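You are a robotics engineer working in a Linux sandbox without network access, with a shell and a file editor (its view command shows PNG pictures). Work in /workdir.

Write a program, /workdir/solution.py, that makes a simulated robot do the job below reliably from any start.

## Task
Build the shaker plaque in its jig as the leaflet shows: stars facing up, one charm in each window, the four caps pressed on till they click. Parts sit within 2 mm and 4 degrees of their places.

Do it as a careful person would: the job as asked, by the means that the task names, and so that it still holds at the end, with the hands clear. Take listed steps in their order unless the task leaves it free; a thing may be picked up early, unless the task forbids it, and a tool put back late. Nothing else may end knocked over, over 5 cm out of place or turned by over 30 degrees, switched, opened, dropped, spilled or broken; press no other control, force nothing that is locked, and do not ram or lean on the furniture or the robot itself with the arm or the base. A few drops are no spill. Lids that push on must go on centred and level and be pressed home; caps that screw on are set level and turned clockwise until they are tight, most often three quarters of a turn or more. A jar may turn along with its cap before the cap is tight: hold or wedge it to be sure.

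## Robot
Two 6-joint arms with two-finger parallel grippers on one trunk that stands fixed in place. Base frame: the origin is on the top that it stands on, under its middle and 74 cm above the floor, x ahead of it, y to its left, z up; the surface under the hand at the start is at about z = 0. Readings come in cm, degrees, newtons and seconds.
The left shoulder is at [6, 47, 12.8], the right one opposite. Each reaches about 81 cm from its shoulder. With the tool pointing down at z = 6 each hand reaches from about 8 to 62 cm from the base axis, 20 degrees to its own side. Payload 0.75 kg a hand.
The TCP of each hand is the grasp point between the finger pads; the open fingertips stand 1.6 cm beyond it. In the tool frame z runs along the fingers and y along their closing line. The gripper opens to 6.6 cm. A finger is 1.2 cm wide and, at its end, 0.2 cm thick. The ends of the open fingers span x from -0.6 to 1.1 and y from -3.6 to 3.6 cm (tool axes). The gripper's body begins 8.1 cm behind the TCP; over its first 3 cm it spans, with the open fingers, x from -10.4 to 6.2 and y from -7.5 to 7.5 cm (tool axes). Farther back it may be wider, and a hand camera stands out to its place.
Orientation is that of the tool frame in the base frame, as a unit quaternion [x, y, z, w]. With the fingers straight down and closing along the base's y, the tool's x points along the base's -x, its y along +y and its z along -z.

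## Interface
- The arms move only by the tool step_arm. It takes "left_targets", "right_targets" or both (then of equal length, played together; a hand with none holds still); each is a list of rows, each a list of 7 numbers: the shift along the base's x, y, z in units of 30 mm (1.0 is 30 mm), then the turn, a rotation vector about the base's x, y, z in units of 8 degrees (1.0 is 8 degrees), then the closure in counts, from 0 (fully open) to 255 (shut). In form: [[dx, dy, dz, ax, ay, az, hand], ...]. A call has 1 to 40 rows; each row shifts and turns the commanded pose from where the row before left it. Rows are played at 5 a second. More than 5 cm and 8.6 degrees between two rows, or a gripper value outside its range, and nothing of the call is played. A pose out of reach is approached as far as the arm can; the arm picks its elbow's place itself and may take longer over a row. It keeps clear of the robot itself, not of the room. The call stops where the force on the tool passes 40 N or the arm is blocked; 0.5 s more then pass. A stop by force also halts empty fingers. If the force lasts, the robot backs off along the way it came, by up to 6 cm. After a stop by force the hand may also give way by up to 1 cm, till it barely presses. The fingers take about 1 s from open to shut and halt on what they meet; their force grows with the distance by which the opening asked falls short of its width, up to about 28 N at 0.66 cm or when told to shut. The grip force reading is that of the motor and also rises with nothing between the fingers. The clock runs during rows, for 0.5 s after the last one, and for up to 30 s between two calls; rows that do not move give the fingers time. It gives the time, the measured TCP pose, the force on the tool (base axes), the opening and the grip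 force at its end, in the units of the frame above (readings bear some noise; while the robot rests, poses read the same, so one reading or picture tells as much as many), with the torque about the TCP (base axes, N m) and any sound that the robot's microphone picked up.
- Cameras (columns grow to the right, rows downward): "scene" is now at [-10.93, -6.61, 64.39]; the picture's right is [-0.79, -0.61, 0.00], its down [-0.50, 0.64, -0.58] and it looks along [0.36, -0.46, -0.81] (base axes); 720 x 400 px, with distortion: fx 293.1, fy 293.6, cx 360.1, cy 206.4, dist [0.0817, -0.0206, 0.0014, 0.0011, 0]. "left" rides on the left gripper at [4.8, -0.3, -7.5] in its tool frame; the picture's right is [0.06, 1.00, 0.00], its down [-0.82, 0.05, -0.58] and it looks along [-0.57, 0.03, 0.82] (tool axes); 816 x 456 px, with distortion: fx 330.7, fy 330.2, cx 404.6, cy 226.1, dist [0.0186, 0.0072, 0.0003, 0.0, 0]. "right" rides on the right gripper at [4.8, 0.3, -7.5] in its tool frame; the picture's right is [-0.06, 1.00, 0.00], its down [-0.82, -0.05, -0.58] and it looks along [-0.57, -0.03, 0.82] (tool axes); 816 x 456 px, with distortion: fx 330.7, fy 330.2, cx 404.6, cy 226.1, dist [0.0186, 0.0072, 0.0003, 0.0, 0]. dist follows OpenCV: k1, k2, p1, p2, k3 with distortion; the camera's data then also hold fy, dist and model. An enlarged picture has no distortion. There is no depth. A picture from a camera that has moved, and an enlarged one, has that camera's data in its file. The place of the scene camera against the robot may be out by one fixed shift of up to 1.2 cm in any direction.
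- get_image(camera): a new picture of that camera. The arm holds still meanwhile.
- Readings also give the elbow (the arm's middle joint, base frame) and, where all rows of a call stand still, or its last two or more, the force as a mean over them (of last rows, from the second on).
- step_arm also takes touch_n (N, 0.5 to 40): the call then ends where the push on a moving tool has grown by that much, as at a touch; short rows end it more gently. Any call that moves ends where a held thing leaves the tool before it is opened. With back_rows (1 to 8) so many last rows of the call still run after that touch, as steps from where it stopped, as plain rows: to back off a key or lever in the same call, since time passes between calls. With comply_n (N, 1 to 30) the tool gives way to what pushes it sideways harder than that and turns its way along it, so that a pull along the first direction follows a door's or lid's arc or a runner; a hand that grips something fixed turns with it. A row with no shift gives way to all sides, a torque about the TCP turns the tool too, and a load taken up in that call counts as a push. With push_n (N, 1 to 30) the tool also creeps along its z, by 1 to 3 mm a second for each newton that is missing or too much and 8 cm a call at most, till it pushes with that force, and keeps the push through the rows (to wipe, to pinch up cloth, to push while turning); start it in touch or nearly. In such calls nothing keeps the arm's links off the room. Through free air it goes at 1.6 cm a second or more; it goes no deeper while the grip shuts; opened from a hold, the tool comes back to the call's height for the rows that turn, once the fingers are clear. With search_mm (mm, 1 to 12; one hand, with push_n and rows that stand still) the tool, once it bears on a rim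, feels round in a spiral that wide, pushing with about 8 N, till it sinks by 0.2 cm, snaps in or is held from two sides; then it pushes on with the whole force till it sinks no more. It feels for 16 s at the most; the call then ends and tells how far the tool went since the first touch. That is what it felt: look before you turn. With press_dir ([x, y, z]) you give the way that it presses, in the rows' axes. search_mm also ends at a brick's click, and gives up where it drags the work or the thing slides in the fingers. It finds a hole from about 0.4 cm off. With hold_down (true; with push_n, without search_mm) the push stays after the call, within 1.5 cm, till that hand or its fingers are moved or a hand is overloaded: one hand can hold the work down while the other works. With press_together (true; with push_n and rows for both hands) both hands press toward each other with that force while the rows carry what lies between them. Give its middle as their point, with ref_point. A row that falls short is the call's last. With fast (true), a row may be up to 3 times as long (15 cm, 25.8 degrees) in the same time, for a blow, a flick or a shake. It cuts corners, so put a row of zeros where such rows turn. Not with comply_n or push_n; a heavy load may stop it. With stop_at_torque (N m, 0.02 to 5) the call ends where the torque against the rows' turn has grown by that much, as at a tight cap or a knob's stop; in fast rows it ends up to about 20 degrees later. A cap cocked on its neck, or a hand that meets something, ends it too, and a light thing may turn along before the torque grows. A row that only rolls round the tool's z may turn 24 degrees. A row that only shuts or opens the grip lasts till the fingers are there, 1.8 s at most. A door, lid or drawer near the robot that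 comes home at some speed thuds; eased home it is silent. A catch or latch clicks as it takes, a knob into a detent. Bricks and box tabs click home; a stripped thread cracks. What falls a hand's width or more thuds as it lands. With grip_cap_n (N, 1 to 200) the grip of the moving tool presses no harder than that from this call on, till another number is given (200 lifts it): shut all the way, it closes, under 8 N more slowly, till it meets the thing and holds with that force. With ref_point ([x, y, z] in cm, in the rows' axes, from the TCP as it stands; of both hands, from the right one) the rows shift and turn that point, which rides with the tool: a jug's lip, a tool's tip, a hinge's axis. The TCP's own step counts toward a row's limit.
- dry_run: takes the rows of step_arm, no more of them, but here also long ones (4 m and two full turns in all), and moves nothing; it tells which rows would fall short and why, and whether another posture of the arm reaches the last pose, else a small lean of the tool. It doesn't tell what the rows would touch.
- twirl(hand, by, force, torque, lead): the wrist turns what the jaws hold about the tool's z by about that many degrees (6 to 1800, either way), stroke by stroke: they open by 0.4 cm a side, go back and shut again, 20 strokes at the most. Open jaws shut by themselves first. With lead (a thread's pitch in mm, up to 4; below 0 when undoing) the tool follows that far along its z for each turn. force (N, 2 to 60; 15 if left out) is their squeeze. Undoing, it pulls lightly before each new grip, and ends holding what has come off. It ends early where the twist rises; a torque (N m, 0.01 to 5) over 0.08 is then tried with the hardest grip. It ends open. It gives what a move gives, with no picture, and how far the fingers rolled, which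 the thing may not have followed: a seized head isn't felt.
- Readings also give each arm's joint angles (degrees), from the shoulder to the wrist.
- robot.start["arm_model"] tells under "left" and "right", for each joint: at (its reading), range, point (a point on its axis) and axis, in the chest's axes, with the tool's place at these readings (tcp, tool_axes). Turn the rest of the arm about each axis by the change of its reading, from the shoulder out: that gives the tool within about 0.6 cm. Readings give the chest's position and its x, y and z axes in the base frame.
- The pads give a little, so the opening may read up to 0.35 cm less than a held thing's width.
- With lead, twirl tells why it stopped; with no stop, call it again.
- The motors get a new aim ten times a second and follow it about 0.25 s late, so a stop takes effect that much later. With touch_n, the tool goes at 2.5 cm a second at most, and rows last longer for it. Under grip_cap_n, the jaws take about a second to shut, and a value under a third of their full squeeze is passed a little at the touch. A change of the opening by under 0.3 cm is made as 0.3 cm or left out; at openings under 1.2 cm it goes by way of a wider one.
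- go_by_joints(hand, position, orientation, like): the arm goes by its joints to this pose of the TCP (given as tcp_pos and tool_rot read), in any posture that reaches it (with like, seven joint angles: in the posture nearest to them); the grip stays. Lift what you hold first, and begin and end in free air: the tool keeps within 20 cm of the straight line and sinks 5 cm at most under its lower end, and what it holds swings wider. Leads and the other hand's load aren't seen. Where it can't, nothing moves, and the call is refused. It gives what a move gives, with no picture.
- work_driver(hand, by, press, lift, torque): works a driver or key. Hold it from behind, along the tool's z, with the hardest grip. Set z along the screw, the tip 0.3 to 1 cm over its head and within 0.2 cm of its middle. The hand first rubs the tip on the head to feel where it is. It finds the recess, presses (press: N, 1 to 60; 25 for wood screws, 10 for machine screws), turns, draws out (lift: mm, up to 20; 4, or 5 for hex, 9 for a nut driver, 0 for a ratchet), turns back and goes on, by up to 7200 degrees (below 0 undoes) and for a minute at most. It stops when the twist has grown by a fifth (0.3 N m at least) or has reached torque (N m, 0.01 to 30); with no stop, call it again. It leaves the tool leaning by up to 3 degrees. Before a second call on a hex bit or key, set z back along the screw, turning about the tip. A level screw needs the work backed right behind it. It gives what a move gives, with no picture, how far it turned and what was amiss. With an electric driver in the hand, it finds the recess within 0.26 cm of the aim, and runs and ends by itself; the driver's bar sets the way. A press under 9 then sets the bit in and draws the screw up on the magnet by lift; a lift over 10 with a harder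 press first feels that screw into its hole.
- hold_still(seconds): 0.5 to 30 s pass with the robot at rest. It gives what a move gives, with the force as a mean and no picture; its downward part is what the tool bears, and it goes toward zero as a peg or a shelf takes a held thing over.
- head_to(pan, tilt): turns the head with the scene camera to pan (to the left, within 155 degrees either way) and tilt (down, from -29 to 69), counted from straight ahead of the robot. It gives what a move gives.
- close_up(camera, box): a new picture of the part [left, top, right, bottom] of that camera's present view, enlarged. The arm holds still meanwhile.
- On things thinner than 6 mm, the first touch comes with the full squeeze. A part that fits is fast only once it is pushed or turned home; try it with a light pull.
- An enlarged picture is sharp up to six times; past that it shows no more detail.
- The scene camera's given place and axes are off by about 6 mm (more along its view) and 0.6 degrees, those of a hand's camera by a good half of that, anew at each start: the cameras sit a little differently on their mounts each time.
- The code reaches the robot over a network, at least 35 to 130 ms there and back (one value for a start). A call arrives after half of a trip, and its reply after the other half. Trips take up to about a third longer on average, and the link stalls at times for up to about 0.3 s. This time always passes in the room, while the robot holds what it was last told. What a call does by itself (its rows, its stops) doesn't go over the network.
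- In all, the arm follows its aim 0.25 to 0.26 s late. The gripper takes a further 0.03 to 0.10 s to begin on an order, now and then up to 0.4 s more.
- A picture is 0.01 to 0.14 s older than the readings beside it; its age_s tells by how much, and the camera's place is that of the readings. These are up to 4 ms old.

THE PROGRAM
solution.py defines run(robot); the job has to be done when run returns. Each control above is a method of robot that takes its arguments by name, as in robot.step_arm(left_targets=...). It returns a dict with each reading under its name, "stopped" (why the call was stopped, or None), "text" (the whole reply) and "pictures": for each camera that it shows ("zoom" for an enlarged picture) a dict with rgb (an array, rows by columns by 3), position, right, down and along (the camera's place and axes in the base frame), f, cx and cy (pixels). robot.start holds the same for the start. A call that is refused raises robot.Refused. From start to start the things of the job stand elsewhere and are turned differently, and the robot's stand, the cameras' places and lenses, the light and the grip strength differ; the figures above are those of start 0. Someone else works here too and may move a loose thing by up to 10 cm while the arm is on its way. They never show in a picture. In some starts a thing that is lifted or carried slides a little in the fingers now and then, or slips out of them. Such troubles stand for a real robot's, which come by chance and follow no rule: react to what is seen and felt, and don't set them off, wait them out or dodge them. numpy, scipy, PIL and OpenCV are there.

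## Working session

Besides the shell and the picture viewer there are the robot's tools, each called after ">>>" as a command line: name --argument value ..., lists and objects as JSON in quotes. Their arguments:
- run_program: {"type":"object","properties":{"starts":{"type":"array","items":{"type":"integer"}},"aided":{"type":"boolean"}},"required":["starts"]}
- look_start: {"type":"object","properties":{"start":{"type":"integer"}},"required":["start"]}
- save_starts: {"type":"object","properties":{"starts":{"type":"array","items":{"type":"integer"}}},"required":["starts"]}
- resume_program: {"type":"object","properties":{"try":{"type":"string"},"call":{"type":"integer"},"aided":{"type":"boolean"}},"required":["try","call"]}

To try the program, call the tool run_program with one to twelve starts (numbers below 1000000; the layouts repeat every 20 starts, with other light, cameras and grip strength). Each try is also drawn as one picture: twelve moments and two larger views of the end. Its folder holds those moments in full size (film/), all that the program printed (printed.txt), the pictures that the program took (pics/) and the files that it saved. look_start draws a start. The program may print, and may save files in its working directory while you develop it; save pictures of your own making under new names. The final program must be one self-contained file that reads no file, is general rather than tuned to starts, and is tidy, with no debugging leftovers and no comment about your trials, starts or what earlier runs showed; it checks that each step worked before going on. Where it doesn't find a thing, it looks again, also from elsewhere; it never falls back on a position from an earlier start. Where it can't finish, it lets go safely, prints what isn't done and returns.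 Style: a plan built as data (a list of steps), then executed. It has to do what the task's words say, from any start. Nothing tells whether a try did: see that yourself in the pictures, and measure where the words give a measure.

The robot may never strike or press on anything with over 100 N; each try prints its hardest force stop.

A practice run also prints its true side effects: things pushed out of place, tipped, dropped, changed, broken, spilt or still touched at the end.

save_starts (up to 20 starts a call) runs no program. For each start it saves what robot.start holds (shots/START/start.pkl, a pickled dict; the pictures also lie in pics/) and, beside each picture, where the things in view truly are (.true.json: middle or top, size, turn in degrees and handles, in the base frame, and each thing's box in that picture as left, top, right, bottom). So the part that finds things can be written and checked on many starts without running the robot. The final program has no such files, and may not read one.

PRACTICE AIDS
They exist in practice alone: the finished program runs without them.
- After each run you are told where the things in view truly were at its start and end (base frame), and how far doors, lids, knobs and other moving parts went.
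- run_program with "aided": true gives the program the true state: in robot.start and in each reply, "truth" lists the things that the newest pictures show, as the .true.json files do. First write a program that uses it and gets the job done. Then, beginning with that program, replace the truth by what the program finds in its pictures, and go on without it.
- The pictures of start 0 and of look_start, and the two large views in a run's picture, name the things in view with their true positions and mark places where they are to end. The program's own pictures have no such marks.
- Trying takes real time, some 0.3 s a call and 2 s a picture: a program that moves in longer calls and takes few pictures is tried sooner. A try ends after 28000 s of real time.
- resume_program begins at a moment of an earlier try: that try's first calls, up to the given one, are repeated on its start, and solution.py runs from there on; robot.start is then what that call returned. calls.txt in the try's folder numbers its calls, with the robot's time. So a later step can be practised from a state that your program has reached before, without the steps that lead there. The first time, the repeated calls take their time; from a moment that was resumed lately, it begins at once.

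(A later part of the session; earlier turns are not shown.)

```bash
cd /workdir && sed -n 480,960p solution.py
```

```text
def fit_pose(views, shape, guess, spread, reaches, starts=(None,)):
    """The best fit of one shape near a guessed pose; spread and starts are in the shape's axes."""
    fits = [fit_edges(views, [shape], lambda v: [guess @ twist(v)], spread, reaches, start) for start in starts]
    return max(fits, key=lambda fit: fit.agreement[0])


def shows_bore(view, face):
    """Whether a cap's face has the sharp, dark hole of its open end."""
    def step(centre):
        inner, outer = (apply(face, raised(circle(BORE_RADIUS + d, centre), 0)) for d in (-0.025, 0.025))
        return np.median(view.light(outer) - view.light(inner))

    return max(map(step, [(0, 0), *circle(0.03, count=8)])) > 0.33


# ---------------------------------------------------------------- finding parts by colour

def ramp(values, low, high):
    return np.clip((values - low) / (high - low), 0, 1)


class Chart:
    """Views redrawn from above on a level plane, as log colours against the table's."""

    def __init__(self, views, low, high, z, scale):
        self.low, self.z, self.scale, self.eye = np.array(low, float), z, scale, views[0].eye
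        xs, ys = (np.arange(a, b, 1 / scale) for a, b in zip(low, high))
        grid = np.stack([*np.meshgrid(xs, ys), np.full((len(ys), len(xs)), z)], -1)
        logs = np.zeros(grid.shape, np.float32)
        self.seen = np.zeros(grid.shape[:2], bool)
        for view in views:
            pixels = view.pixels(grid).astype(np.float32)
            shown = view.shows(pixels, 1)
            colours = np.log(cv2.remap(view.image, pixels[..., 0], pixels[..., 1], cv2.INTER_LINEAR) + 8)
            shared, fresh = shown & self.seen, shown & ~self.seen
            white = np.median((colours - logs)[shared], axis=0) if shared.sum() > 200 else view.white()
            logs[fresh] = (colours - white)[fresh]
            self.seen |= fresh
        self.light = logs[..., 1]
        self.red, self.blue = logs[..., 0] - self.light, logs[..., 2] - self.light
        self.vividness = np.hypot(self.red, self.blue)

    def disc(self, radius):
        return cv2.getStructuringElement(cv2.MORPH_ELLIPSE, (2 * round(radius * self.scale) + 1,) * 2)

    def clutter(self):
        """A mask of all that is not bare table, which is the largest stretch of smooth grey."""
        light = cv2.GaussianBlur(self.light, (0, 0), 0.15 * self.scale)
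        steps = cv2.morphologyEx(light, cv2.MORPH_GRADIENT, self.disc(0.4))
        plain = (steps < 0.07) & (self.vividness < 0.12) & self.seen
        labels = cv2.connectedComponents(plain.astype(np.uint8), connectivity=4)[1]
        return labels != 1 + np.bincount(labels.ravel(), minlength=2)[1:].argmax()

    def cells(self, points):
        return (np.asarray(points)[..., :2] - self.low) * self.scale

    def values(self, grid, points):
        """The values of a grid of cells at these points."""
        column, row = np.clip(np.round(self.cells(points)).astype(int), 0, np.array(grid.shape[::-1]) - 1).T
        return grid[row, column]

    def fill(self, outline):
        """A mask of the cells within an outline."""
        mask = np.zeros(self.seen.shape, np.uint8)
        cv2.fillPoly(mask, [np.round(self.cells(outline) * 16).astype(np.int32)], 1, shift=4)
        return mask > 0

    def shadow(self, part, place, margin):
        """A mask of the cells in which a part shows, with a margin round it."""
        rays = apply(place, part.corners()) - self.eye
        landed = self.eye + rays * ((self.z - self.eye[2]) / rays[:, 2:])
        mask = self.fill(cv2.convexHull(landed[:, :2].astype(np.float32))[:, 0])
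        return cv2.dilate(mask.astype(np.uint8), self.disc(margin)) > 0

    def likeness(self, part):
        """How much each cell has the colour of a part, from 0 to 1."""
        if part is SPACER:
            return ramp(self.light, -0.2, 0.6) * ramp(self.vividness, 0.2, 0.1)
        if part is PANE:
            return ramp(0.4 * self.blue - self.red, -0.03, 0.11) * ramp(self.vividness, 0.35, 0.2)
        off = np.abs(wrap(np.degrees(np.arctan2(self.blue, self.red)) - part.hue))
        faint, vivid = (0.25, 0.45) if part in (STAR, FRONT) else (0.12, 0.26)
        spread = {BOARD: 25, FRONT: 20, HEART: 12, DISC: 13, STAR: 10, CAP: 11, JIG: 14}[part]
        return ramp(off, 1.6 * spread, 0.8 * spread) * ramp(self.vividness, faint, vivid)

    def coverage(self, part, place, ignore):
        """How much of a part's silhouette has its colour."""
        cells = self.shadow(part, place, 0) & self.seen
        return (self.likeness(part) * ~ignore)[cells].sum() / max(cells.sum(), (part.radius * self.scale) ** 2)

    def stencil(self, part, yaw, slant):
        """Weights that sum to 1 over a part's silhouette and to -1 over a border round it."""
        border = 0.8 if part.is_layer else 0.45
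        half = int((part.radius + border + np.linalg.norm(slant)) * self.scale) + 1
        mask = np.zeros((2 * half + 1,) * 2, np.uint8)

        def draw(outline, offset, value):
            corners = (outline @ flat(0, 0, 0, yaw)[:2, :2].T + offset) * self.scale + half
            cv2.fillPoly(mask, [np.round(corners * 16).astype(np.int32)], value, shift=4)

        for share in np.linspace(0.2 if part.profile else 0, 1, 6):
            draw(part.outline * (1 - 0.45 / (part.radius * self.scale)), slant * share, 1)
        for opening in part.openings:
            draw(opening, 0, 0)
        around = cv2.dilate(mask, self.disc(border)) - mask
        return (mask / mask.sum() - around / around.sum()).astype(np.float32)

    def find(self, part, yaws=None, count=1, ignore=None):
        """The best (score, pose) matches of a part whose top lies in the chart's plane."""
        likeness = self.likeness(part).astype(np.float32)
        seen = self.seen if ignore is None else self.seen & ~ignore
        likeness[~seen] = 0
        if yaws is None:
            yaws = np.arange(0, max(part.symmetry, 1), 3 if part.is_layer else 8)
        middle = self.low + np.array(self.seen.shape[::-1]) / (2 * self.scale)
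        slant = (self.eye[:2] - middle) * part.height / (self.eye[2] - self.z + part.height)
        scores = np.array([cv2.filter2D(likeness, -1, self.stencil(part, yaw, slant),
                                        borderType=cv2.BORDER_CONSTANT) for yaw in yaws])
        best, found = scores.max(0), []
        for _ in range(count):
            row, column = np.unravel_index(best.argmax(), best.shape)
            x, y = self.low + np.array([column, row]) / self.scale
            yaw = yaws[scores[:, row, column].argmax()]
            found.append((float(best[row, column]), flat(x, y, self.z - part.height, yaw)))
            cv2.circle(best, (int(column), int(row)), int(1.5 * min(part.radius, 2) * self.scale), -1, -1)
        return found


# ---------------------------------------------------------------- the head camera's survey

TABLE = ((-4, -66), (66, 18))
TILES = [raised(rectangle(32, 38) + (x, y), 0) for x in (12, 41) for y in (-39, -4)]
HEAD_AIM = {"pan": -27, "tilt": 60}
LEAFLET_SLOPE = 1.7


def head_views(robot):
    robot.head_to(**HEAD_AIM)
    picture = robot.get_image(camera="scene")["pictures"]["scene"]
    wide = View(picture, camera_pose(picture))
    pictures = [robot.close_up(camera="scene", box=wide.box(tile))["pictures"]["zoom"] for tile in TILES]
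    return [View(picture, camera_pose(picture)) for picture in pictures]


def usual_height(part):
    """The height of a part's underside where it waits to be built in."""
    return REST_TOP if part in LAYERS else 0.0


def table_chart(views, part):
    return Chart(views, *TABLE, usual_height(part) + part.height, 4 if part.is_layer else 8)


class Room:
    """Where the jig is, where the table is bare, and where big things such as the leaflets stand."""

    def __init__(self, views):
        self.chart = chart = Chart(views, *TABLE, 0, 4)
        found = {part: table_chart(views, part).find(part)[0] for part in (JIG, BOARD, SPACER, FRONT)}
        score, jig = found[JIG]
        if score < 0.4:
            raise Setback("the jig is not in view")
        self.jig = flat(*jig[:3, 3], wrap(yaw_of(jig) + 90, 180) - 90)
        clutter = chart.clutter()
        self.free = cv2.distanceTransform((~clutter).astype(np.uint8), cv2.DIST_L2, 5) / chart.scale
        for part, (_, place) in found.items():
            clutter &= ~chart.shadow(part, place, 1.5)
        big = cv2.morphologyEx(clutter.astype(np.uint8), cv2.MORPH_OPEN, chart.disc(6))
        inside, outside = (cv2.distanceTransform(mask, cv2.DIST_L2, 5) for mask in (big, 1 - big))
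        self.depth = (inside - outside) / chart.scale

    def big_things(self, chart):
        """A mask of their cells in another chart of the whole table."""
        return cv2.resize(self.depth, chart.seen.shape[::-1]) > 0.5

    def intrusion(self, points):
        """How far these points come into the space kept for the big things, which slope like leaflets."""
        return max((self.chart.values(self.depth, points) + 1.5 - points[:, 2] / LEAFLET_SLOPE).max(), 0)

    def spare_place(self):
        """The barest spot of the table beside the jig."""
        spots = np.array([apply(self.jig, (x, y, 0)) for x in np.arange(-20, 3.0) for y in np.arange(-13, 6.0)])
        return spots[self.chart.values(self.free, spots).argmax()]


# ---------------------------------------------------------------- the arm

JOINTS = [0, 1, 3, 4, 5, 6]     # waist, shoulder, elbow, forearm roll, wrist pitch, wrist roll
CAMERA_MOUNT = twist((4.795, 0.288, -7.491, -26.875, -28.52, 90.212))
HAND_IN_TOOL = shift(0.33, 0, 1.6)
FULL_OPENING, SHUT = 6.6, 255
SAG = np.array([0, 0.5, -0.2, 0, 0.7, 0])
RUN_UP = np.array([0.8, 1.9, 1.3, 1.4, -3.2, 1.2])
STICTION = np.array([0.12, 0, 0.33, 0.18, -0.29, 0.12])
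STIFFNESS = np.array([43, 265, 227, 10, 37, 10])      # N m per radian
ASIDE = np.array([4, 22, 24, 0, 100, 4])
ELBOW_ROOM = 5.5        # how far the elbow may lean out to the side, where the wall is
ERROR_SPREAD = np.r_[1.5, 1.5, 0.5, 0.5, 0.5, 1.0, np.full(6, 2.5), 0.12, 0.12, 0.12, 0.5, 0.5, 0.5]


class Kinematics:
    def __init__(self, start, side):
        model, chest = start["arm_model"][side], np.array(start["chest position"])
        self.points = np.array(model["point"])[JOINTS] + chest
        self.axes = unit(np.array(model["axis"])[JOINTS])
        self.home = np.array(model["at"])[JOINTS]
        self.low, self.high = np.array(model["range"])[JOINTS].T
        self.tool = pose(squared_up(model["tool_axes"]).T, model["tcp"] + chest)
        self.shoulder = self.points[1]

    def chain(self, joints):
        T, points, axes = np.eye(4), [], []
        for point, axis, angle in zip(self.points, self.axes, joints - self.home):
            points.append(apply(T, point))
            axes.append(T[:3, :3] @ axis)
            T = T @ shift(*point) @ turn(axis * angle) @ shift(*-point)
        return np.array(points), np.array(axes), T @ self.tool

    def forward(self, joints):
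        return self.chain(joints)[2]

    def solve(self, target, joints):
        joints = np.array(joints, float)
        for _ in range(40):
            points, axes, tool = self.chain(joints)
            slopes = np.vstack([np.radians(np.cross(axes, tool[:3, 3] - points)).T, axes.T])
            step = np.linalg.solve(slopes.T @ slopes + 1e-4 * np.eye(6), slopes.T @ gap(target, tool))
            joints += step * min(1, 12 / (np.abs(step).max() + 1e-9))
            if np.abs(step).max() < 1e-3:
                break
        return joints

    def bearing(self, position):
        x, y = position[:2] - self.shoulder[:2]
        return np.degrees(np.arctan2(y, x))

    def radius(self, position):
        return np.linalg.norm(position[:2] - self.shoulder[:2])


class Arm:
    """Moves the hand to true poses: it corrects for the readings' errors and for the joints' lag."""

    def __init__(self, robot, side):
        self.robot, self.side = robot, side
        self.kinematics = Kinematics(robot.start, side)
        self.errors = np.zeros(18)      # pose of the arm's foot, joint offsets, pose of the camera
        self.hand_in_camera = inverse(CAMERA_MOUNT) @ HAND_IN_TOOL
        self.finger_match = 0.0
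        self.camera_biases = []
        self.sightings = []
        self.nudge = np.zeros(6)        # a correction that the next row takes along
        self.closure = 0.0
        self.clicks = self.slips = 0
        self.read(robot.start)
        self.aim = self.joints

    def read(self, reply):
        side = self.side
        self.reply = reply
        self.tool = pose(Rotation.from_quat(reply[side + "_tool_rot"]).as_matrix(), reply[side + "_tcp_pos"])
        self.joints = self.kinematics.solve(self.tool, np.array(reply[side + "_joint angles"])[JOINTS])
        self.opening = reply[side + "_gripper_width"]
        self.force = np.array(reply[side + "_ft_force"])
        self.clicks += any(sound in str(reply.get("heard")) for sound in ("snap", "click"))
        self.slips += "left the tool" in str(reply.get("stopped"))

    # -- the calibrated model

    def camera_at(self, joints, errors=None):
        errors = self.errors if errors is None else errors
        foot = shift(*self.kinematics.shoulder)
        return (foot @ twist(errors[:6]) @ inverse(foot) @ self.kinematics.forward(joints + errors[6:12])
                @ CAMERA_MOUNT @ twist(errors[12:]))

    def hand_at(self, joints):
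        return self.camera_at(joints) @ self.hand_in_camera

    @property
    def hand(self):
        return self.hand_at(self.joints)

    @property
    def goal(self):
        """Where the hand was last sent."""
        return self.hand_at(self.aim)

    def yaw_at(self, hand):
        """The hand's yaw, counted so that the wrist does not pass its stop."""
        bearing = self.kinematics.bearing(hand[:3, 3])
        return bearing + wrap(np.degrees(np.arctan2(-hand[0, 1], hand[1, 1])) - bearing)

    def joints_for(self, hand, near=None):
        if near is None:
            bearing = self.kinematics.bearing(hand[:3, 3])
            near = np.array([bearing, 5, 100, 0, 70, bearing - self.yaw_at(hand)])
            near[[0, 5]] *= self.kinematics.axes[0, 2], 1
        foot = shift(*self.kinematics.shoulder)
        tool = (foot @ inverse(twist(self.errors[:6])) @ inverse(foot) @ hand
                @ inverse(CAMERA_MOUNT @ twist(self.errors[12:]) @ self.hand_in_camera))
        return self.kinematics.solve(tool, near + self.errors[6:12]) - self.errors[6:12]

    def elbow_is_clear(self, hand):
        elbow = self.kinematics.chain(self.joints_for(hand))[0][2]
        return abs(elbow[1]) < abs(self.kinematics.shoulder[1]) + ELBOW_ROOM

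    def reaches(self, hand, least_bend=33):
        joints = self.joints_for(hand)
        return ((joints > self.kinematics.low + 6).all() and (joints < self.kinematics.high - 6).all()
                and joints[2] > least_bend and joints[4] > 12 and self.elbow_is_clear(hand)
                and np.abs(gap(self.hand_at(joints), hand)).max() < 0.05)

    def calibrate(self, joints, seen, known, covariance):
        """Takes in that a thing whose pose is known was seen at another pose from these joint angles."""
        doubt = covariance + np.diag(np.square([0.015] * 3 + [0.05] * 3))
        weights = np.linalg.cholesky(np.linalg.inv(doubt)).T
        self.sightings.append((joints, inverse(self.camera_at(joints)) @ seen, known, weights))
        mount = gap(inverse(CAMERA_MOUNT) @ HAND_IN_TOOL @ inverse(self.hand_in_camera))

        def misfit(errors):
            misses = [w @ gap(inverse(T) @ self.camera_at(q, errors) @ local) for q, local, T, w in self.sightings]
            return np.concatenate(misses + [(errors - np.r_[np.zeros(12), mount]) / ERROR_SPREAD])

        self.errors = least_squares(misfit, self.errors, loss="soft_l1", f_scale=2, diff_step=None).x

    # -- moving

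    def rows(self, aims, closures):
        tools = [self.kinematics.forward(aim - SAG) for aim in [self.aim, *aims]]
        steps = np.array([gap(b, a) for a, b in zip(tools, tools[1:])])
        steps[0] += self.nudge
        return np.c_[steps / (3, 3, 3, 8, 8, 8), closures].tolist()

    def play(self, aims, closures=None):
        """Sends joint aims as rows."""
        closures = [self.closure] * len(aims) if closures is None else closures
        for first in range(0, len(aims), 40):
            rows = self.rows(aims[first:first + 40], closures[first:first + 40])
            self.read(self.robot.step_arm(**{self.side + "_targets": rows}))
            short = re.search(r"out of reach.*?row (\d+)", self.reply["text"])
            last = first + (int(short.group(1)) if short else len(rows)) - 1
            self.aim, self.closure, self.nudge = np.array(aims[last]), closures[last], np.zeros(6)
            if self.reply["stopped"]:
                self.aim, self.nudge = self.joints, gap(self.kinematics.forward(self.joints - SAG), self.tool)
                raise Setback(f"the arm stopped: {self.reply['stopped']}")
            if short:
                raise Setback("the arm cannot reach that far")

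    def swing_aside(self):
        """Raises the outstretched arm and swings it to the front; from straight, its elbow may not bend."""
        self.aim = np.array(self.reply[self.side + "_joint angles"])[JOINTS]
        raised_up = np.r_[self.aim[0], ASIDE[1:5], self.aim[5]]
        self.play([*np.linspace(self.aim, raised_up, 16)[1:], *np.linspace(raised_up, ASIDE, 24), ASIDE])

    def lifted(self, hand, z=0.0):
        """The pose at least this high, moved towards the middle of the arm's range if it is out of reach."""
        hand = shift(z=max(z - hand[2, 3], 0)) @ hand
        outward = heading(self.kinematics.bearing(hand[:3, 3]))
        while not 30 < (radius := self.kinematics.radius(hand[:3, 3])) < 45 and not self.reaches(hand, 28):
            hand = shift(*outward * np.sign(38 - radius)) @ hand
        return hand

    def may_go(self, hand):
        """Whether the arm reaches a pose from above and stays clear of the robot, with some room to spare."""
        if not self.reaches(hand) or not self.elbow_is_clear(shift(z=8) @ hand):
            return False
        inward = shift(*-0.6 * heading(self.kinematics.bearing(hand[:3, 3])))
        way = self.way(self.goal, self.lifted(hand, hand[2, 3] + 8), 100, 200) + [inward @ hand]
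        rows = self.rows([self.joints_for(T) for T in way], [self.closure] * len(way))
        text = self.robot.dry_run(**{self.side + "_targets": rows})["text"]
        return "fall short" not in text or f"row {len(rows)}" not in text

    def way(self, start, end, speed, spin=35.0):
        """Hand poses, a row apart, with a gentle start and stop, in a straight line that bends round the arm's foot."""
        ends = start[:3, 3], end[:3, 3]
        yaws = self.yaw_at(start), self.yaw_at(end)
        leans = [gap(inverse(pointing_down(T[:3, 3], yaw)) @ T)[3:] for T, yaw in zip((start, end), yaws)]
        seconds = max(np.linalg.norm(ends[1] - ends[0]) / speed,
                      (abs(yaws[1] - yaws[0]) + np.linalg.norm(leans[1] - leans[0])) / spin)
        count = int(seconds * 5 * 1.25) + 2
        pace = np.minimum(np.minimum(np.arange(count) + 0.5, np.arange(count)[::-1] + 0.5), max(count / 6, 0.5))
        nearest = min(24, *map(self.kinematics.radius, ends))
        poses = []
        for share in np.cumsum(pace) / pace.sum():
            position, yaw, lean = (a + share * (b - a) for a, b in (ends, yaws, leans))
            position += max(nearest - self.kinematics.radius(position), 0) * heading(self.kinematics.bearing(position))
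            poses.append(pointing_down(position, yaw) @ turn(lean))
        return poses

    def move(self, *targets, speed=12.0):
        joints, start, aims = self.aim, self.goal, []
        for target in targets:
            for hand in self.way(start, target, speed):
                joints = self.joints_for(hand, joints)
                aims.append(joints)
            start = target
        self.play(aims + aims[-1:] * 2)

    def rise(self, z, speed=8.0):
        if self.goal[2, 3] < z - 0.1:
            self.move(self.lifted(self.goal, z), speed=speed)

    def travel(self, target, height, speed=12.0):
        """Goes to a pose, crossing the table no lower than this height."""
        start, stops = self.goal, []
        if distance(start, target) > 1.5 or abs(self.yaw_at(start) - self.yaw_at(target)) > 10:
            stops = [self.lifted(T, height) for T in (start, target) if T[2, 3] < height - 0.2]
        self.move(*stops, target, speed=speed)
        if np.linalg.norm(gap(self.hand, target)[:3]) > 3:
            self.aim = self.joints
            raise Setback("the arm did not get there")

    def off_course(self, target, span=0.0):
        """How far sinking would take the hand past a pose, and points that far along the hand's x."""
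        probes = np.array([(-span, 0, 0), (span, 0, 0)])
        misses = apply(self.hand, probes) - apply(target, probes)
        slope = self.shoulder_slope()[:3]
        return np.linalg.norm(misses - misses[:, 2:] * slope / slope[2], axis=1).max()

    def settle(self, target, tolerance, span=0.0, tries=14):
        """Brings the hand onto a pose in free air, ready to sink from there.

        The joints stick, so each try comes in from above and from the same side, leaves all joints but
        the shoulder free of strain, and corrects the miss of the try before. The first try stays higher.
        """
        run_up = [STICTION - RUN_UP * share for share in np.r_[0.5, 1, 1, np.linspace(0.88, 0, 8), 0]]
        for attempt in range(tries):
            goal = target if attempt or abs(self.hand[2, 3] - target[2, 3]) < 0.3 else shift(z=0.8) @ target
            joints = self.joints_for(goal, self.joints)
            self.play([joints + offset for offset in run_up + [0, 0]])
            miss, off = gap(self.hand, goal), self.off_course(goal, span)
            if np.abs(miss).max() > 4 or (miss[2] > 0.15 and self.force[2] > 6):
                raise Setback("something is in the way of the hand")
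            level = abs(miss[2]) + span * np.radians(np.linalg.norm(miss[3:5])) < 0.18
            if goal is target and level and off < tolerance * (1 + attempt / tries):
                return
            self.nudge = gap(self.kinematics.forward(joints), self.tool) * max(0.75 ** attempt, 0.4)
        if off > 4 * tolerance or abs(miss[2]) > 0.5:
            raise Setback("the hand did not line up")

    def sink(self, depth):
        """Lowers the hand by the shoulder alone, so that the other joints stay where they stick."""
        step = np.eye(6)[1] * depth / -self.shoulder_slope()[2]
        count = max(int(abs(depth) / 0.08), 2)
        self.play([self.aim + step * share for share in np.r_[np.arange(1, count + 1) / count, 1]])

    def shoulder_slope(self, joints=None):
        joints = self.joints if joints is None else joints
        return gap(self.hand_at(joints + np.eye(6)[1]), self.hand_at(joints))

    def over(self, target, height):
        """The pose from which sinking by this height leads onto the target."""
        joints = self.joints_for(target)
        return self.hand_at(joints + np.eye(6)[1] * height / self.shoulder_slope(joints)[2])

    def sink_to(self, z):
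        """Sinks to a height without forcing the way, and returns how far above it the hand stays."""
        force = self.force[2]
        for most in (2.0, 0.2):
            if self.hand[2, 3] - z > 0.06 and self.force[2] < force + 5:
                self.sink(min(self.hand[2, 3] - z, most))
        return self.hand[2, 3] - z

    def press(self, forces):
        """Pushes straight down with these forces in turn until something clicks, then eases off."""
        points, axes, _ = self.kinematics.chain(self.joints + self.errors[6:12])
        levers = np.cross(axes, self.hand[:3, 3] - points)[:, 2] / 100
        rest, per_newton, clicks = self.aim, np.degrees(-levers / STIFFNESS), self.clicks
        for force in forces:
            self.play([rest + per_newton * force] * 3)
            if self.clicks > clicks or self.force[2] > 34:
                break
        self.play([rest + per_newton * force * share for share in (0.7, 0.4, 0.15, 0.15)])

    def drag(self, way):
        """Moves the fingertips, which bear lightly on something, this far on the level."""
        start, goal, rest, asked = self.hand[:3, 3], self.goal, self.aim, np.zeros(3)
        for _ in range(14):
            left = (start + way - self.hand[:3, 3]) * (1, 1, 0)
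```

```bash
cd /workdir && sed -n 960,1400p solution.py
```

```text
            left = (start + way - self.hand[:3, 3]) * (1, 1, 0)
            if left @ unit(way) < 0.03 or np.linalg.norm(asked - way + left) > 1.5:
                break
            asked += unit(left) * np.clip(0.7 * np.linalg.norm(left), 0.1, 0.35)
            self.play([self.joints_for(shift(*asked) @ goal, rest)] * 2)
        self.play([self.joints_for(shift(*(self.hand[:3, 3] - start) * (1, 1, 0)) @ goal, rest)] * 2)

    def is_pinching(self):
        """Whether something keeps the fingers from closing as far as they were told."""
        return self.opening > FULL_OPENING * (1 - self.closure / SHUT) + 0.25

    def set_opening(self, opening, rows=3):
        closure = SHUT * (1 - np.clip(opening, 0, FULL_OPENING) / FULL_OPENING)
        closures = list(np.linspace(self.closure, closure, rows + 1)[1:]) + [closure]
        self.play([self.aim] * len(closures), closures)

    # -- looking

    def find_fingers(self, view):
        """Learns where the fully open fingers are in front of the camera, if this view is the best so far."""
        starts = [None] + [(x, y, z, 0, 0, 0) for x in (-0.6, 0.6) for y in (-0.6, 0.6) for z in (-0.6, 0.6)]
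        fit = fit_pose([view], lambda eye: finger_edges(FULL_OPENING),
                       view.pose @ inverse(CAMERA_MOUNT) @ HAND_IN_TOOL, [0.5] * 3 + [0.3] * 3,
                       (1.0, 0.7, 0.4, 0.2, 0.1, 0.06), starts)
        if fit.agreement[0] > self.finger_match:
            self.finger_match, self.hand_in_camera = fit.agreement[0], inverse(view.pose) @ fit.poses[0]

    def view(self, picture, find_fingers=False):
        tool = camera_pose(picture) @ inverse(CAMERA_MOUNT)
        self.camera_biases.append(gap(self.tool, tool))
        joints = self.kinematics.solve(displaced(tool, np.median(self.camera_biases, axis=0)), self.joints)
        view = View(picture, self.camera_at(joints))
        if find_fingers:
            self.find_fingers(view)
        view.joints, view.hand = joints, self.hand_at(joints)
        for hull in FINGER_HULLS:
            for side in (1, -1):
                view.cover(apply(view.hand, (hull + (0, self.opening / 2, 0)) * (1, side, 1)), 0.08)
        return view

    def look(self, find_fingers=False):
        return self.view(self.robot.get_image(camera=self.side)["pictures"][self.side], find_fingers)

    def zoom(self, wide, points):
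        return self.view(self.robot.close_up(camera=self.side, box=wide.box(points))["pictures"]["zoom"])


# ---------------------------------------------------------------- the plaque in its jig

CHARMS = {STAR: -4, HEART: 0, DISC: 4}      # where each one's window is along the plaque
SPINS_ON_EDGE = {STAR: (0,), HEART: (180, 47, -47), DISC: (0,)}     # at which each one can stand on its edge
POST_PLAY = (-0.1, -0.05, 0, 0.05, 0.1)
SIDES = [np.array([(x, y, 0) for x in np.arange(-4.5, 4.6, 0.5)]) for y in (-2.05, 2.05)]     # solid in every layer
ENDS = [np.array([(end * x, y, 0) for x in (6.1, 7.5) for y in np.arange(-1, 1.1, 0.25)]) for end in (-1, 1)]


class Plaque:
    """What has been built so far."""

    def __init__(self, jig):
        self.jig = self.back = jig
        self.layers = []
        self.caps = []

    @property
    def top(self):
        return BACK_TOP + sum(layer.height for layer in self.layers)

    def seat(self, layer):
        return self.back @ shift(z=seat_height(layer))

    def cap_seat(self, index):
        return self.back @ shift(*POSTS[index], self.top)

    def post_under(self, cap):
        """The index of the post that a cap sits on, or None."""
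        if cap[2, 3] < POST_TOP - 0.2 and tilt_of(cap) < 15:
            return next((i for i in range(len(POSTS)) if distance(cap, self.cap_seat(i)) < 0.5), None)

    def ground(self, points, margin=0.0):
        """The height of the table, the jig or the plaque under these points; margin widens all that stands up."""
        x, y = np.abs(apply(inverse(self.back), points)[:, :2]).T
        z = np.where((x < 10 + margin) & (y < 4 + margin), JIG_TOP, 0.0)
        z[(x < 8 + margin) & (y < 2.5 + margin)] = self.top
        if self.layers[-1:] in ([SPACER], [FRONT]):
            z[np.maximum(np.minimum(x, np.abs(x - 4)), y) < WINDOW / 2 - margin] -= self.layers[-1].height
        z[np.hypot(x - POSTS[-1, 0], y - POSTS[-1, 1]) < POST_RADIUS + margin] = POST_TOP
        for cap in self.caps:
            z[np.linalg.norm(points[:, :2] - cap[:2, 3], axis=1) < CAP.radius + margin] = self.top + CAP.height
        return z

    def clash(self, points):
        """How deep these points go into the table, the jig or the plaque."""
        return max((self.ground(points, 0.1) - points[:, 2]).max(), 0)

    def may_bear(self, part, place, slack):
        """Whether a loose part could lie like this."""
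        middle = part.middle(place)[None]
        if middle[0, 2] < self.ground(middle, -0.5)[0] - slack:
            return False
        lowest = apply(place, part.corners())[:, 2].min()
        if part.is_layer:
            return lowest > -slack and not self.pierces(part, place, slack)
        return -slack < lowest < self.ground(middle, part.radius + 0.3)[0] + slack

    def pierces(self, layer, place, slack):
        """Whether a post would stick through a layer where it is solid."""
        feet, tips = (apply(inverse(place) @ self.back, raised(POSTS, z)) for z in (0, POST_TOP))
        crossings = tips - (tips - feet) * tips[:, 2:] / (tips - feet)[:, 2:]
        return any(layer.depth_at(point) > slack - 0.15 for point in crossings[tips[:, 2] > slack + 0.1])

    def fit(self, views, guess, spread, reaches):
        """Fits the jig and the plaque's back, which has a little play in it."""
        def place(values):
            jig = guess @ twist(values[:6])
            return [jig, jig @ flat(values[6], values[7], 0, values[8])]

        shapes = [lambda eye: jig_edges(eye, self.top), lambda eye: post_edges(eye, self.top)]
        return fit_edges(views, shapes, place, np.r_[spread, 0.05, 0.05, 0.3], reaches)

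    def seated_pose(self, layer, views):
        """Where a layer on the posts is, as these views show it."""
        fit = fit_pose(views, layer.edges, self.seat(layer), (0.2, 0.2, 0.1, 0.15, 0.15, 0.4),
                       (0.35, 0.22, 0.12, 0.06))
        return fit.poses[0] if fit.agreement[0] > 0.5 else self.seat(layer)

    def post_tip(self, index, views):
        """The tip of a post, as a wide and an enlarged view show it."""
        post = self.seated_pose(FRONT, views) @ shift(*POSTS[index], -seat_height(FRONT))
        fit = fit_pose(views[1:], lambda eye: post_edges(eye, self.top, [(0, 0)]), post,
                       (0.1, 0.1, 0.01, 0.01, 0.01, 0.01), (0.06, 0.04, 0.03),
                       [(x, y, 0, 0, 0, 0) for x in POST_PLAY for y in POST_PLAY])
        return (fit.poses[0] if fit.agreement[0] > 0.6 else post) @ shift(z=POST_TOP)

    def is_on_posts(self, layer, place):
        miss = gap(aligned(layer, place, self.seat(layer)), self.seat(layer))
        highest_hole = apply(place, raised(POSTS, 0))[:, 2].max()
        return np.abs(miss[:2]).max() < 0.5 and abs(miss[5]) < 2 and highest_hole < POST_TOP - 0.2

    def is_seated(self, layer, place):
        highest_corner = apply(place, raised(PLATE, 0))[:, 2].max()
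        return self.is_on_posts(layer, place) and highest_corner < seat_height(layer) + 0.3

    def shows_pane(self, view, place):
        """Whether the spacer is tinted wherever a pane at this place covers it; one that hangs above tints it more."""
        chart = Chart([view], self.back[:2, 3] - 9, self.back[:2, 3] + 9, self.top, 6)
        covered = chart.shadow(PANE, place, 0)
        strips = [apply(self.back, strip) for strip in SIDES + ENDS]
        tints = [-np.median(chart.values(chart.red, s)) for s in strips if chart.values(covered, s).mean() > 0.8]
        if not tints:
            return True
        hangs = np.median(tints) > 0.09
        return min(tints) > max(0.015, 0.3 * np.median(tints)) and not (hangs and self.is_seated(PANE, place))


def is_toppled(place):
    return tilt_of(place) > 50


def is_in_window(place, window):
    return distance(place, window) < 2 and place[2, 3] < window[2, 3] + SPACER.height - 0.2 and not is_toppled(place)


def aligned(part, place, like):
    """The place, turned by one of the part's symmetries to come nearest to another pose."""
    turned = wrap(yaw_of(inverse(place) @ like))
    return place @ turn((0, 0, part.symmetry * round(turned / part.symmetry) if part.symmetry else turned))


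def tumbles(part):
    """The ways in which a dropped part may have turned about its middle."""
    if part.is_layer:
        turns = [turn((roll, pitch, 0)) for roll in (0, -22, 22, -45, 45) for pitch in (0, -8, 8)]
    elif part is CAP:
        turns = [np.eye(4), FLIP] + [turn(tilt * heading(yaw)) for tilt in (90, 140) for yaw in range(0, 360, 30)]
    else:
        turns = [np.eye(4)] + [turn(22 * heading(yaw)) for yaw in range(0, 360, 45)]
        turns += [turn(yaw * UP) @ turn((90, 0, 0)) @ turn(spin * UP)
                  for yaw in range(0, 180, 20) for spin in SPINS_ON_EDGE[part]]
    return [shift(z=part.height / 2) @ T @ shift(z=-part.height / 2) for T in turns]


# ---------------------------------------------------------------- grips

@dataclass(eq=False)
class Grip:
    """A way to hold a part."""
    width: float
    hand: np.ndarray    # the hand's pose in the part's axes
    cost: float = 0.0
    slack: float = 0.35     # how much narrower the part may turn out to be

    @property
    def opening(self):
        return min(self.width + 1.6, FULL_OPENING)

    @property
    def clenched(self):
        """The opening to ask for. Wide grips stop short, so as not to rake over the plaque after a slip."""
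        return self.width - self.slack - 0.55 if self.width > 2 else 0.0


def tip_drop(lean):
    """How far the lower corner of a leaning fingertip lies under its middle."""
    return 0.5 * abs(np.sin(np.radians(lean)))


LEANS = (0, 10, 20, 30, 42, -10, -20, -30)
SETTING_LEANS = range(-24, 49, 6)
PUSHING_LEAN = 25
ROUND = range(0, 360, 15)
ACROSS = [Grip(5.0, pointing_down((0, 0, 0.05), yaw)) for yaw in (0, 180)]
GRIPS = {
    BOARD: ACROSS,
    SPACER: [Grip(4.8, pointing_down((0, 0, 0.4), yaw, lean)) for yaw in (-90, 90) for lean in (0, -10, -20)],
    PANE: ACROSS,
    FRONT: ACROSS,
    STAR: [Grip(2.25, pointing_down(0.165 * heading(yaw + 90) + 0.55 * UP, yaw + flip, lean))
           for yaw in range(0, 360, 72) for flip in (0, 180) for lean in LEANS],
    HEART: [Grip(2.08, pointing_down((0, 0, 0.55), yaw, lean)) for yaw in (0, 180) for lean in LEANS]
           + [Grip(2.3, pointing_down((0, 0.4, 0.55), yaw, lean), 60) for yaw in (-90, 90) for lean in LEANS],
    DISC: [Grip(2.3, pointing_down((0, 0, 0.55), yaw, lean)) for yaw in ROUND for lean in LEANS],
    CAP: [Grip(1.44, pointing_down((0, 0, depth + tip_drop(lean)), yaw, lean), cost)
          for yaw in ROUND for lean in LEANS for depth, cost in ((0.15, 0), (0.55, 50))],
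}
GRIPPER_BODY = np.array([(x, side * y, z) for side in (-1, 1)
                         for x, y, z in ((0, 7.5, -9.7), (-10.4, 3, -9.7), (6.2, 3, -9.7), (0, 5.8, -5))])
FINGER_ROOM = np.array([(x, y, 0) for x in np.linspace(-1.1, 0.9, 6) for y in np.linspace(0.3, 2, 6)])


def toppled_grips(part, place):
    """Grips on a part that is not upright; the cheap ones lean so that the wrist can then stand it up."""
    middle = apply(place, (0, 0, 0.55))
    to_top = np.degrees(np.arctan2(place[1, 2], place[0, 2]))
    grips = []
    for yaw, lean in product(ROUND, LEANS):
        hand = inverse(place) @ pointing_down(middle, to_top + yaw, lean) @ shift(z=0.3)
        width = np.ptp(apply(inverse(hand), part.corners())[:, 1])
        excess = max(width - 2 * part.radius, 0)
        tilt = min(tilt_of(pointing_down(middle, 0, other) @ inverse(hand)) for other in SETTING_LEANS)
        grips.append(Grip(width - excess + 0.26, hand, 6 * max(tilt, 20) + 300 * excess, slack=0.7))
        if part is not CAP and yaw % 180 == 90:     # by its faces, a charm comes out of a window
            grips.append(Grip(part.height + 0.2, hand @ shift(z=-0.85), 300))
    return grips


def best_push(charm, place, window):
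    """Which way to push a charm towards its window's middle, and where its rim has room for the fingertips."""
    top = apply(place, (0, 0, charm.height))
    rim = apply(place, chain_edges(raised(charm.outline, charm.height), 0.05, ANY)[:, :3]) - top
    wanted = unit((window[:3, 3] - top) * (1, 1, 0))
    pushes = []
    for yaw in range(0, 360, 5):
        along, across = heading(yaw), heading(yaw + 90)
        point = top + along * (rim @ along)[np.abs(rim @ across) < 0.22].min()
        heels = apply(inverse(window), [point - 0.55 * along + side * across for side in (-0.25, 0.25)])
        pushes.append((along @ wanted - 1.5 * max(np.abs(heels[:, :2]).max() - WINDOW / 2, 0), yaw, point))
    return max(pushes, key=lambda push: push[0])[1:]


def gripper_points(width, opening):
    """Points of the gripper's body, and of the space that the fingers sweep between these openings."""
    finger = np.array([(x, y, -h) for h in (0, 0.4, 0.8, 1.3, 2, 3, 4)
                       for x in np.linspace(-0.5 - 0.4 * h, 0.5 + 0.19 * h, 5)
                       for y in np.linspace(width / 2 + 0.11 * h, opening / 2 + 0.2 + 0.46 * h, 5)])
    return np.vstack([finger, finger * (1, -1, 1), GRIPPER_BODY])


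@dataclass
class Sighting:
    """A part as the hand camera saw it, with a chart of what else lies round it."""
    place: np.ndarray
    views: list = None
    chart: Chart = None
    clutter: np.ndarray = None

    def crowding(self, hand, width):
        """The share of the room for the fingers that other things take up."""
        if self.chart is None:
            return 0.0
        finger = FINGER_ROOM + (0, width / 2, 0)
        return self.chart.values(self.clutter, apply(hand, np.vstack([finger, finger * (1, -1, 1)]))).mean()


@dataclass
class Load:
    """A part in the fingers."""
    part: Part
    grip: Grip
    held: np.ndarray        # its pose in the hand's frame
    slips_before: int


# ---------------------------------------------------------------- the job

TRAVEL_HEIGHT = 8.0
CARRY_HEIGHT = POST_TOP + 1.5
PARKED = pointing_down((29, -46, 29), 0)
CALIBRATION_POSES = (   # where the fingertips are from the jig's middle; the hand's yaw and lean
    ((0, -7, 15), 90, 0), ((0, -6, 8), 90, 0), ((3, -6, 10), 130, 0), ((-3, -3, 10), 45, 0), ((0, 0, 9), 0, 0),
    ((-4, 0, 14), 0, 15), ((0, 7, 9), -70, 0),
)
LOOKOUTS = ((28, -30, 90), (24, -24, 0), (28, -45, 0), (22, -14, 90), (34, -12, 45), (18, -26, 90), (32, -40, -45),
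            (34, -18, 170), (30, -12, -70))
OTHER_HEIGHTS = (0.0, 0.7, 1.5, 2.3, 3.2, 4.0, 4.7)
CAP_AIMS = ((-0.07, 0), (-0.17, 0), (-0.08, 0.1), (-0.08, -0.1), (0.04, 0))    # along and across the arm
THREADING_YAW = {BOARD: 90, SPACER: 0, PANE: 90, FRONT: 90}
ATTEMPTS = 12


def viewpoint(part, place, yaw):
    """A hand pose from which the camera sees the whole of a long part."""
    behind = -((apply(place, part.corners()) - place[:3, 3]) @ heading(yaw)).min()
    height = max(TRAVEL_HEIGHT, place[2, 3] + 6)
    return pointing_down(place[:3, 3] * (1, 1, 0) - max(behind - 3.8, 0) * heading(yaw) + height * UP, yaw)


class Job:
    def __init__(self, robot):
        self.robot = robot
        self.arm = Arm(robot, "right")
        self.room = self.plaque = None
        self.leads = {}         # for each part, the places at which it may lie
        self.homes = {}         # for each part, where it was first picked up
        self.load = None
        self.failed_grips = []  # hand poses at which no part was got hold of
        self.clicks_before = 0
        self.upset = False      # a step broke off, and the hand is not yet empty and clear

    # -- getting ready

    def clear_view(self):
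        """Takes the left arm away if it reaches over the table, and parks the right one."""
        left = Arm(self.robot, "left")
        left.read(self.arm.reply)
        if left.tool[1, 3] < 30:
            left.swing_aside()
        if left.tool[1, 3] < 30:
            raise Setback("the left arm is in the way")
        self.park()

    def park(self):
        self.arm.travel(PARKED, 16, speed=16)

    def survey(self):
        views = head_views(self.robot)
        self.room = Room(views)
        self.plaque = Plaque(self.room.jig)
        for part in GRIPS:
            self.leads[part] = self.spot(views, part, len(POSTS) if part is CAP else 1)

    def calibrate(self):
        arm, jig = self.arm, self.plaque.jig
        for offset, yaw, lean in CALIBRATION_POSES:
            arm.travel(pointing_down(jig[:3, 3] + offset, yaw, lean), TRAVEL_HEIGHT)
            view = arm.look(find_fingers=True)
            chart = Chart([view], jig[:2, 3] - 16, jig[:2, 3] + 16, JIG_TOP, 5)
            _, guess = chart.find(JIG, yaw_of(jig) + np.arange(-10, 11, 2))[0]
            fit = self.plaque.fit([view], guess, (0.7, 0.7, 0.7, 3, 3, 3), (1.2, 0.8, 0.5, 0.3, 0.15, 0.1))
            if fit.agreement[0] > 0.5:
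                arm.calibrate(view.joints, fit.poses[0], jig, np.linalg.inv(fit.information)[:6, :6])
        if len(arm.sightings) < 5 or arm.finger_match < 0.6:
            raise Setback("the hand camera does not make out the jig and the fingers")

    # -- looking at parts

    def lookalikes(self, chart, part):
        """A mask of the cells taken up by known things that could pass for a loose part."""
        mask = np.zeros(chart.seen.shape, bool)
        if part is CAP:
            for place in self.plaque.caps:
                mask |= chart.shadow(CAP, place, 0.3)
            for place in [] if self.plaque.layers else self.leads[STAR]:
                mask |= chart.shadow(STAR, place, 0.3)
        return mask

    def spot(self, views, part, count):
        """The places at which a part most likely shows in these views of the table."""
        chart = table_chart(views, part)
        found = chart.find(part, count=count, ignore=self.room.big_things(chart) | self.lookalikes(chart, part))
        likely = max(0.12 if part.is_layer else 0.3, 0.5 * found[0][0])
        return [place for score, place in found if score > likely]

    def measure(self, part, guess):
        """Looks for a part near a place from where the hand is. Returns a Sighting, or None."""
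        arm, plaque = self.arm, self.plaque
        wide = arm.look()
        reach = part.radius + (4 if part.is_layer else 3)

        def by_colour(z):
            chart = Chart([wide], guess[:2, 3] - reach, guess[:2, 3] + reach, z + part.height,
                          6 if part.is_layer else 16)
            return chart, *chart.find(part, ignore=self.lookalikes(chart, part))[0]

        def by_edges(starts, spread):
            fits = [fit_pose(views[-1:], part.edges, T, spread, (0.5, 0.3, 0.15, 0.08, 0.04)) for T in starts]
            return [fit for fit in fits if plaque.may_bear(part, fit.poses[0], 0.4) and has_colour(fit.poses[0])]

        def has_colour(place):
            if part is PANE:
                return plaque.shows_pane(wide, place)   # the spacer's edges pass for the pane's
            return part.is_layer or chart.coverage(part, place, self.lookalikes(chart, part)) > 0.45

        def convinces(fit):
            # From above, a toppled cap looks much like an upright one.
            in_doubt = part is CAP and not is_toppled(fit.poses[0]) and plaque.post_under(fit.poses[0]) is None
            return fit.agreement[0] > (0.9 if in_doubt else 0.76)

        chart, score, seen = by_colour(part.righted(guess)[2, 3])
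        if score < (0.05 if part.is_layer else 0.15):
            return None
        views = [wide] if part.is_layer else [wide, arm.zoom(wide, apply(seen, part.corners() * 1.8))]
        seats = [shift(z=0.1) @ plaque.cap_seat(i) for i in range(len(POSTS)) if part is CAP]
        plain = by_edges([seen, guess] + [T for T in seats if distance(T, seen) < 1.5], (0.3, 0.3, 0.165, 0.3, 0.3, 4))
        fits = list(filter(convinces, plain))
        if not fits:
            places = [by_colour(z)[2] for z in OTHER_HEIGHTS]
            if part.is_layer and distance(guess, plaque.back) < 4:
                places += [plaque.back @ shift(z=z) for z in OTHER_HEIGHTS]
            starts = [guess] + [place @ tumble for place in places for tumble in tumbles(part)]
            others = by_edges([T for T in starts if plaque.may_bear(part, T, 0.8)], (0.4, 0.4, 0.5, 9, 9, 6))
            fits = plain + [fit for fit in others if all(fit.agreement[0] > p.agreement[0] + 0.06 for p in plain)]
        fit = max(fits, key=lambda fit: fit.agreement[0], default=None)
        if fit is None or fit.agreement[0] < 0.6:
            return None
        place = fit.poses[0]
        if part is CAP and not is_toppled(place) and shows_bore(views[-1], face := place @ shift(z=CAP.profile[1][1])):
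            place = face @ FLIP
        place = aligned(part, level(place) if tilt_of(place) < 2 else place, guess)
        clutter = chart.seen & ((chart.vividness > 0.15) | (chart.light > 0.3)) & ~chart.shadow(part, place, 0.3)
        return Sighting(place, views, chart, clutter & ~chart.shadow(JIG, plaque.jig, 0.3))

    def scout(self, part, x, y, yaw):
        """The places at which the hand camera sees a part from high over the table, the nearest first."""
        self.arm.travel(self.arm.lifted(pointing_down((x, y, 17), yaw)), TRAVEL_HEIGHT)
        ahead = shift(x, y) @ shift(*7 * heading(yaw))
        return sorted(self.spot([self.arm.look()], part, 3 if part is CAP else 1), key=lambda T: distance(T, ahead))

    def places_to_look(self, part):
        """Yields where a part may be: where it was last seen, round there, as the head sees it, anywhere."""
        leads = self.leads[part]
```

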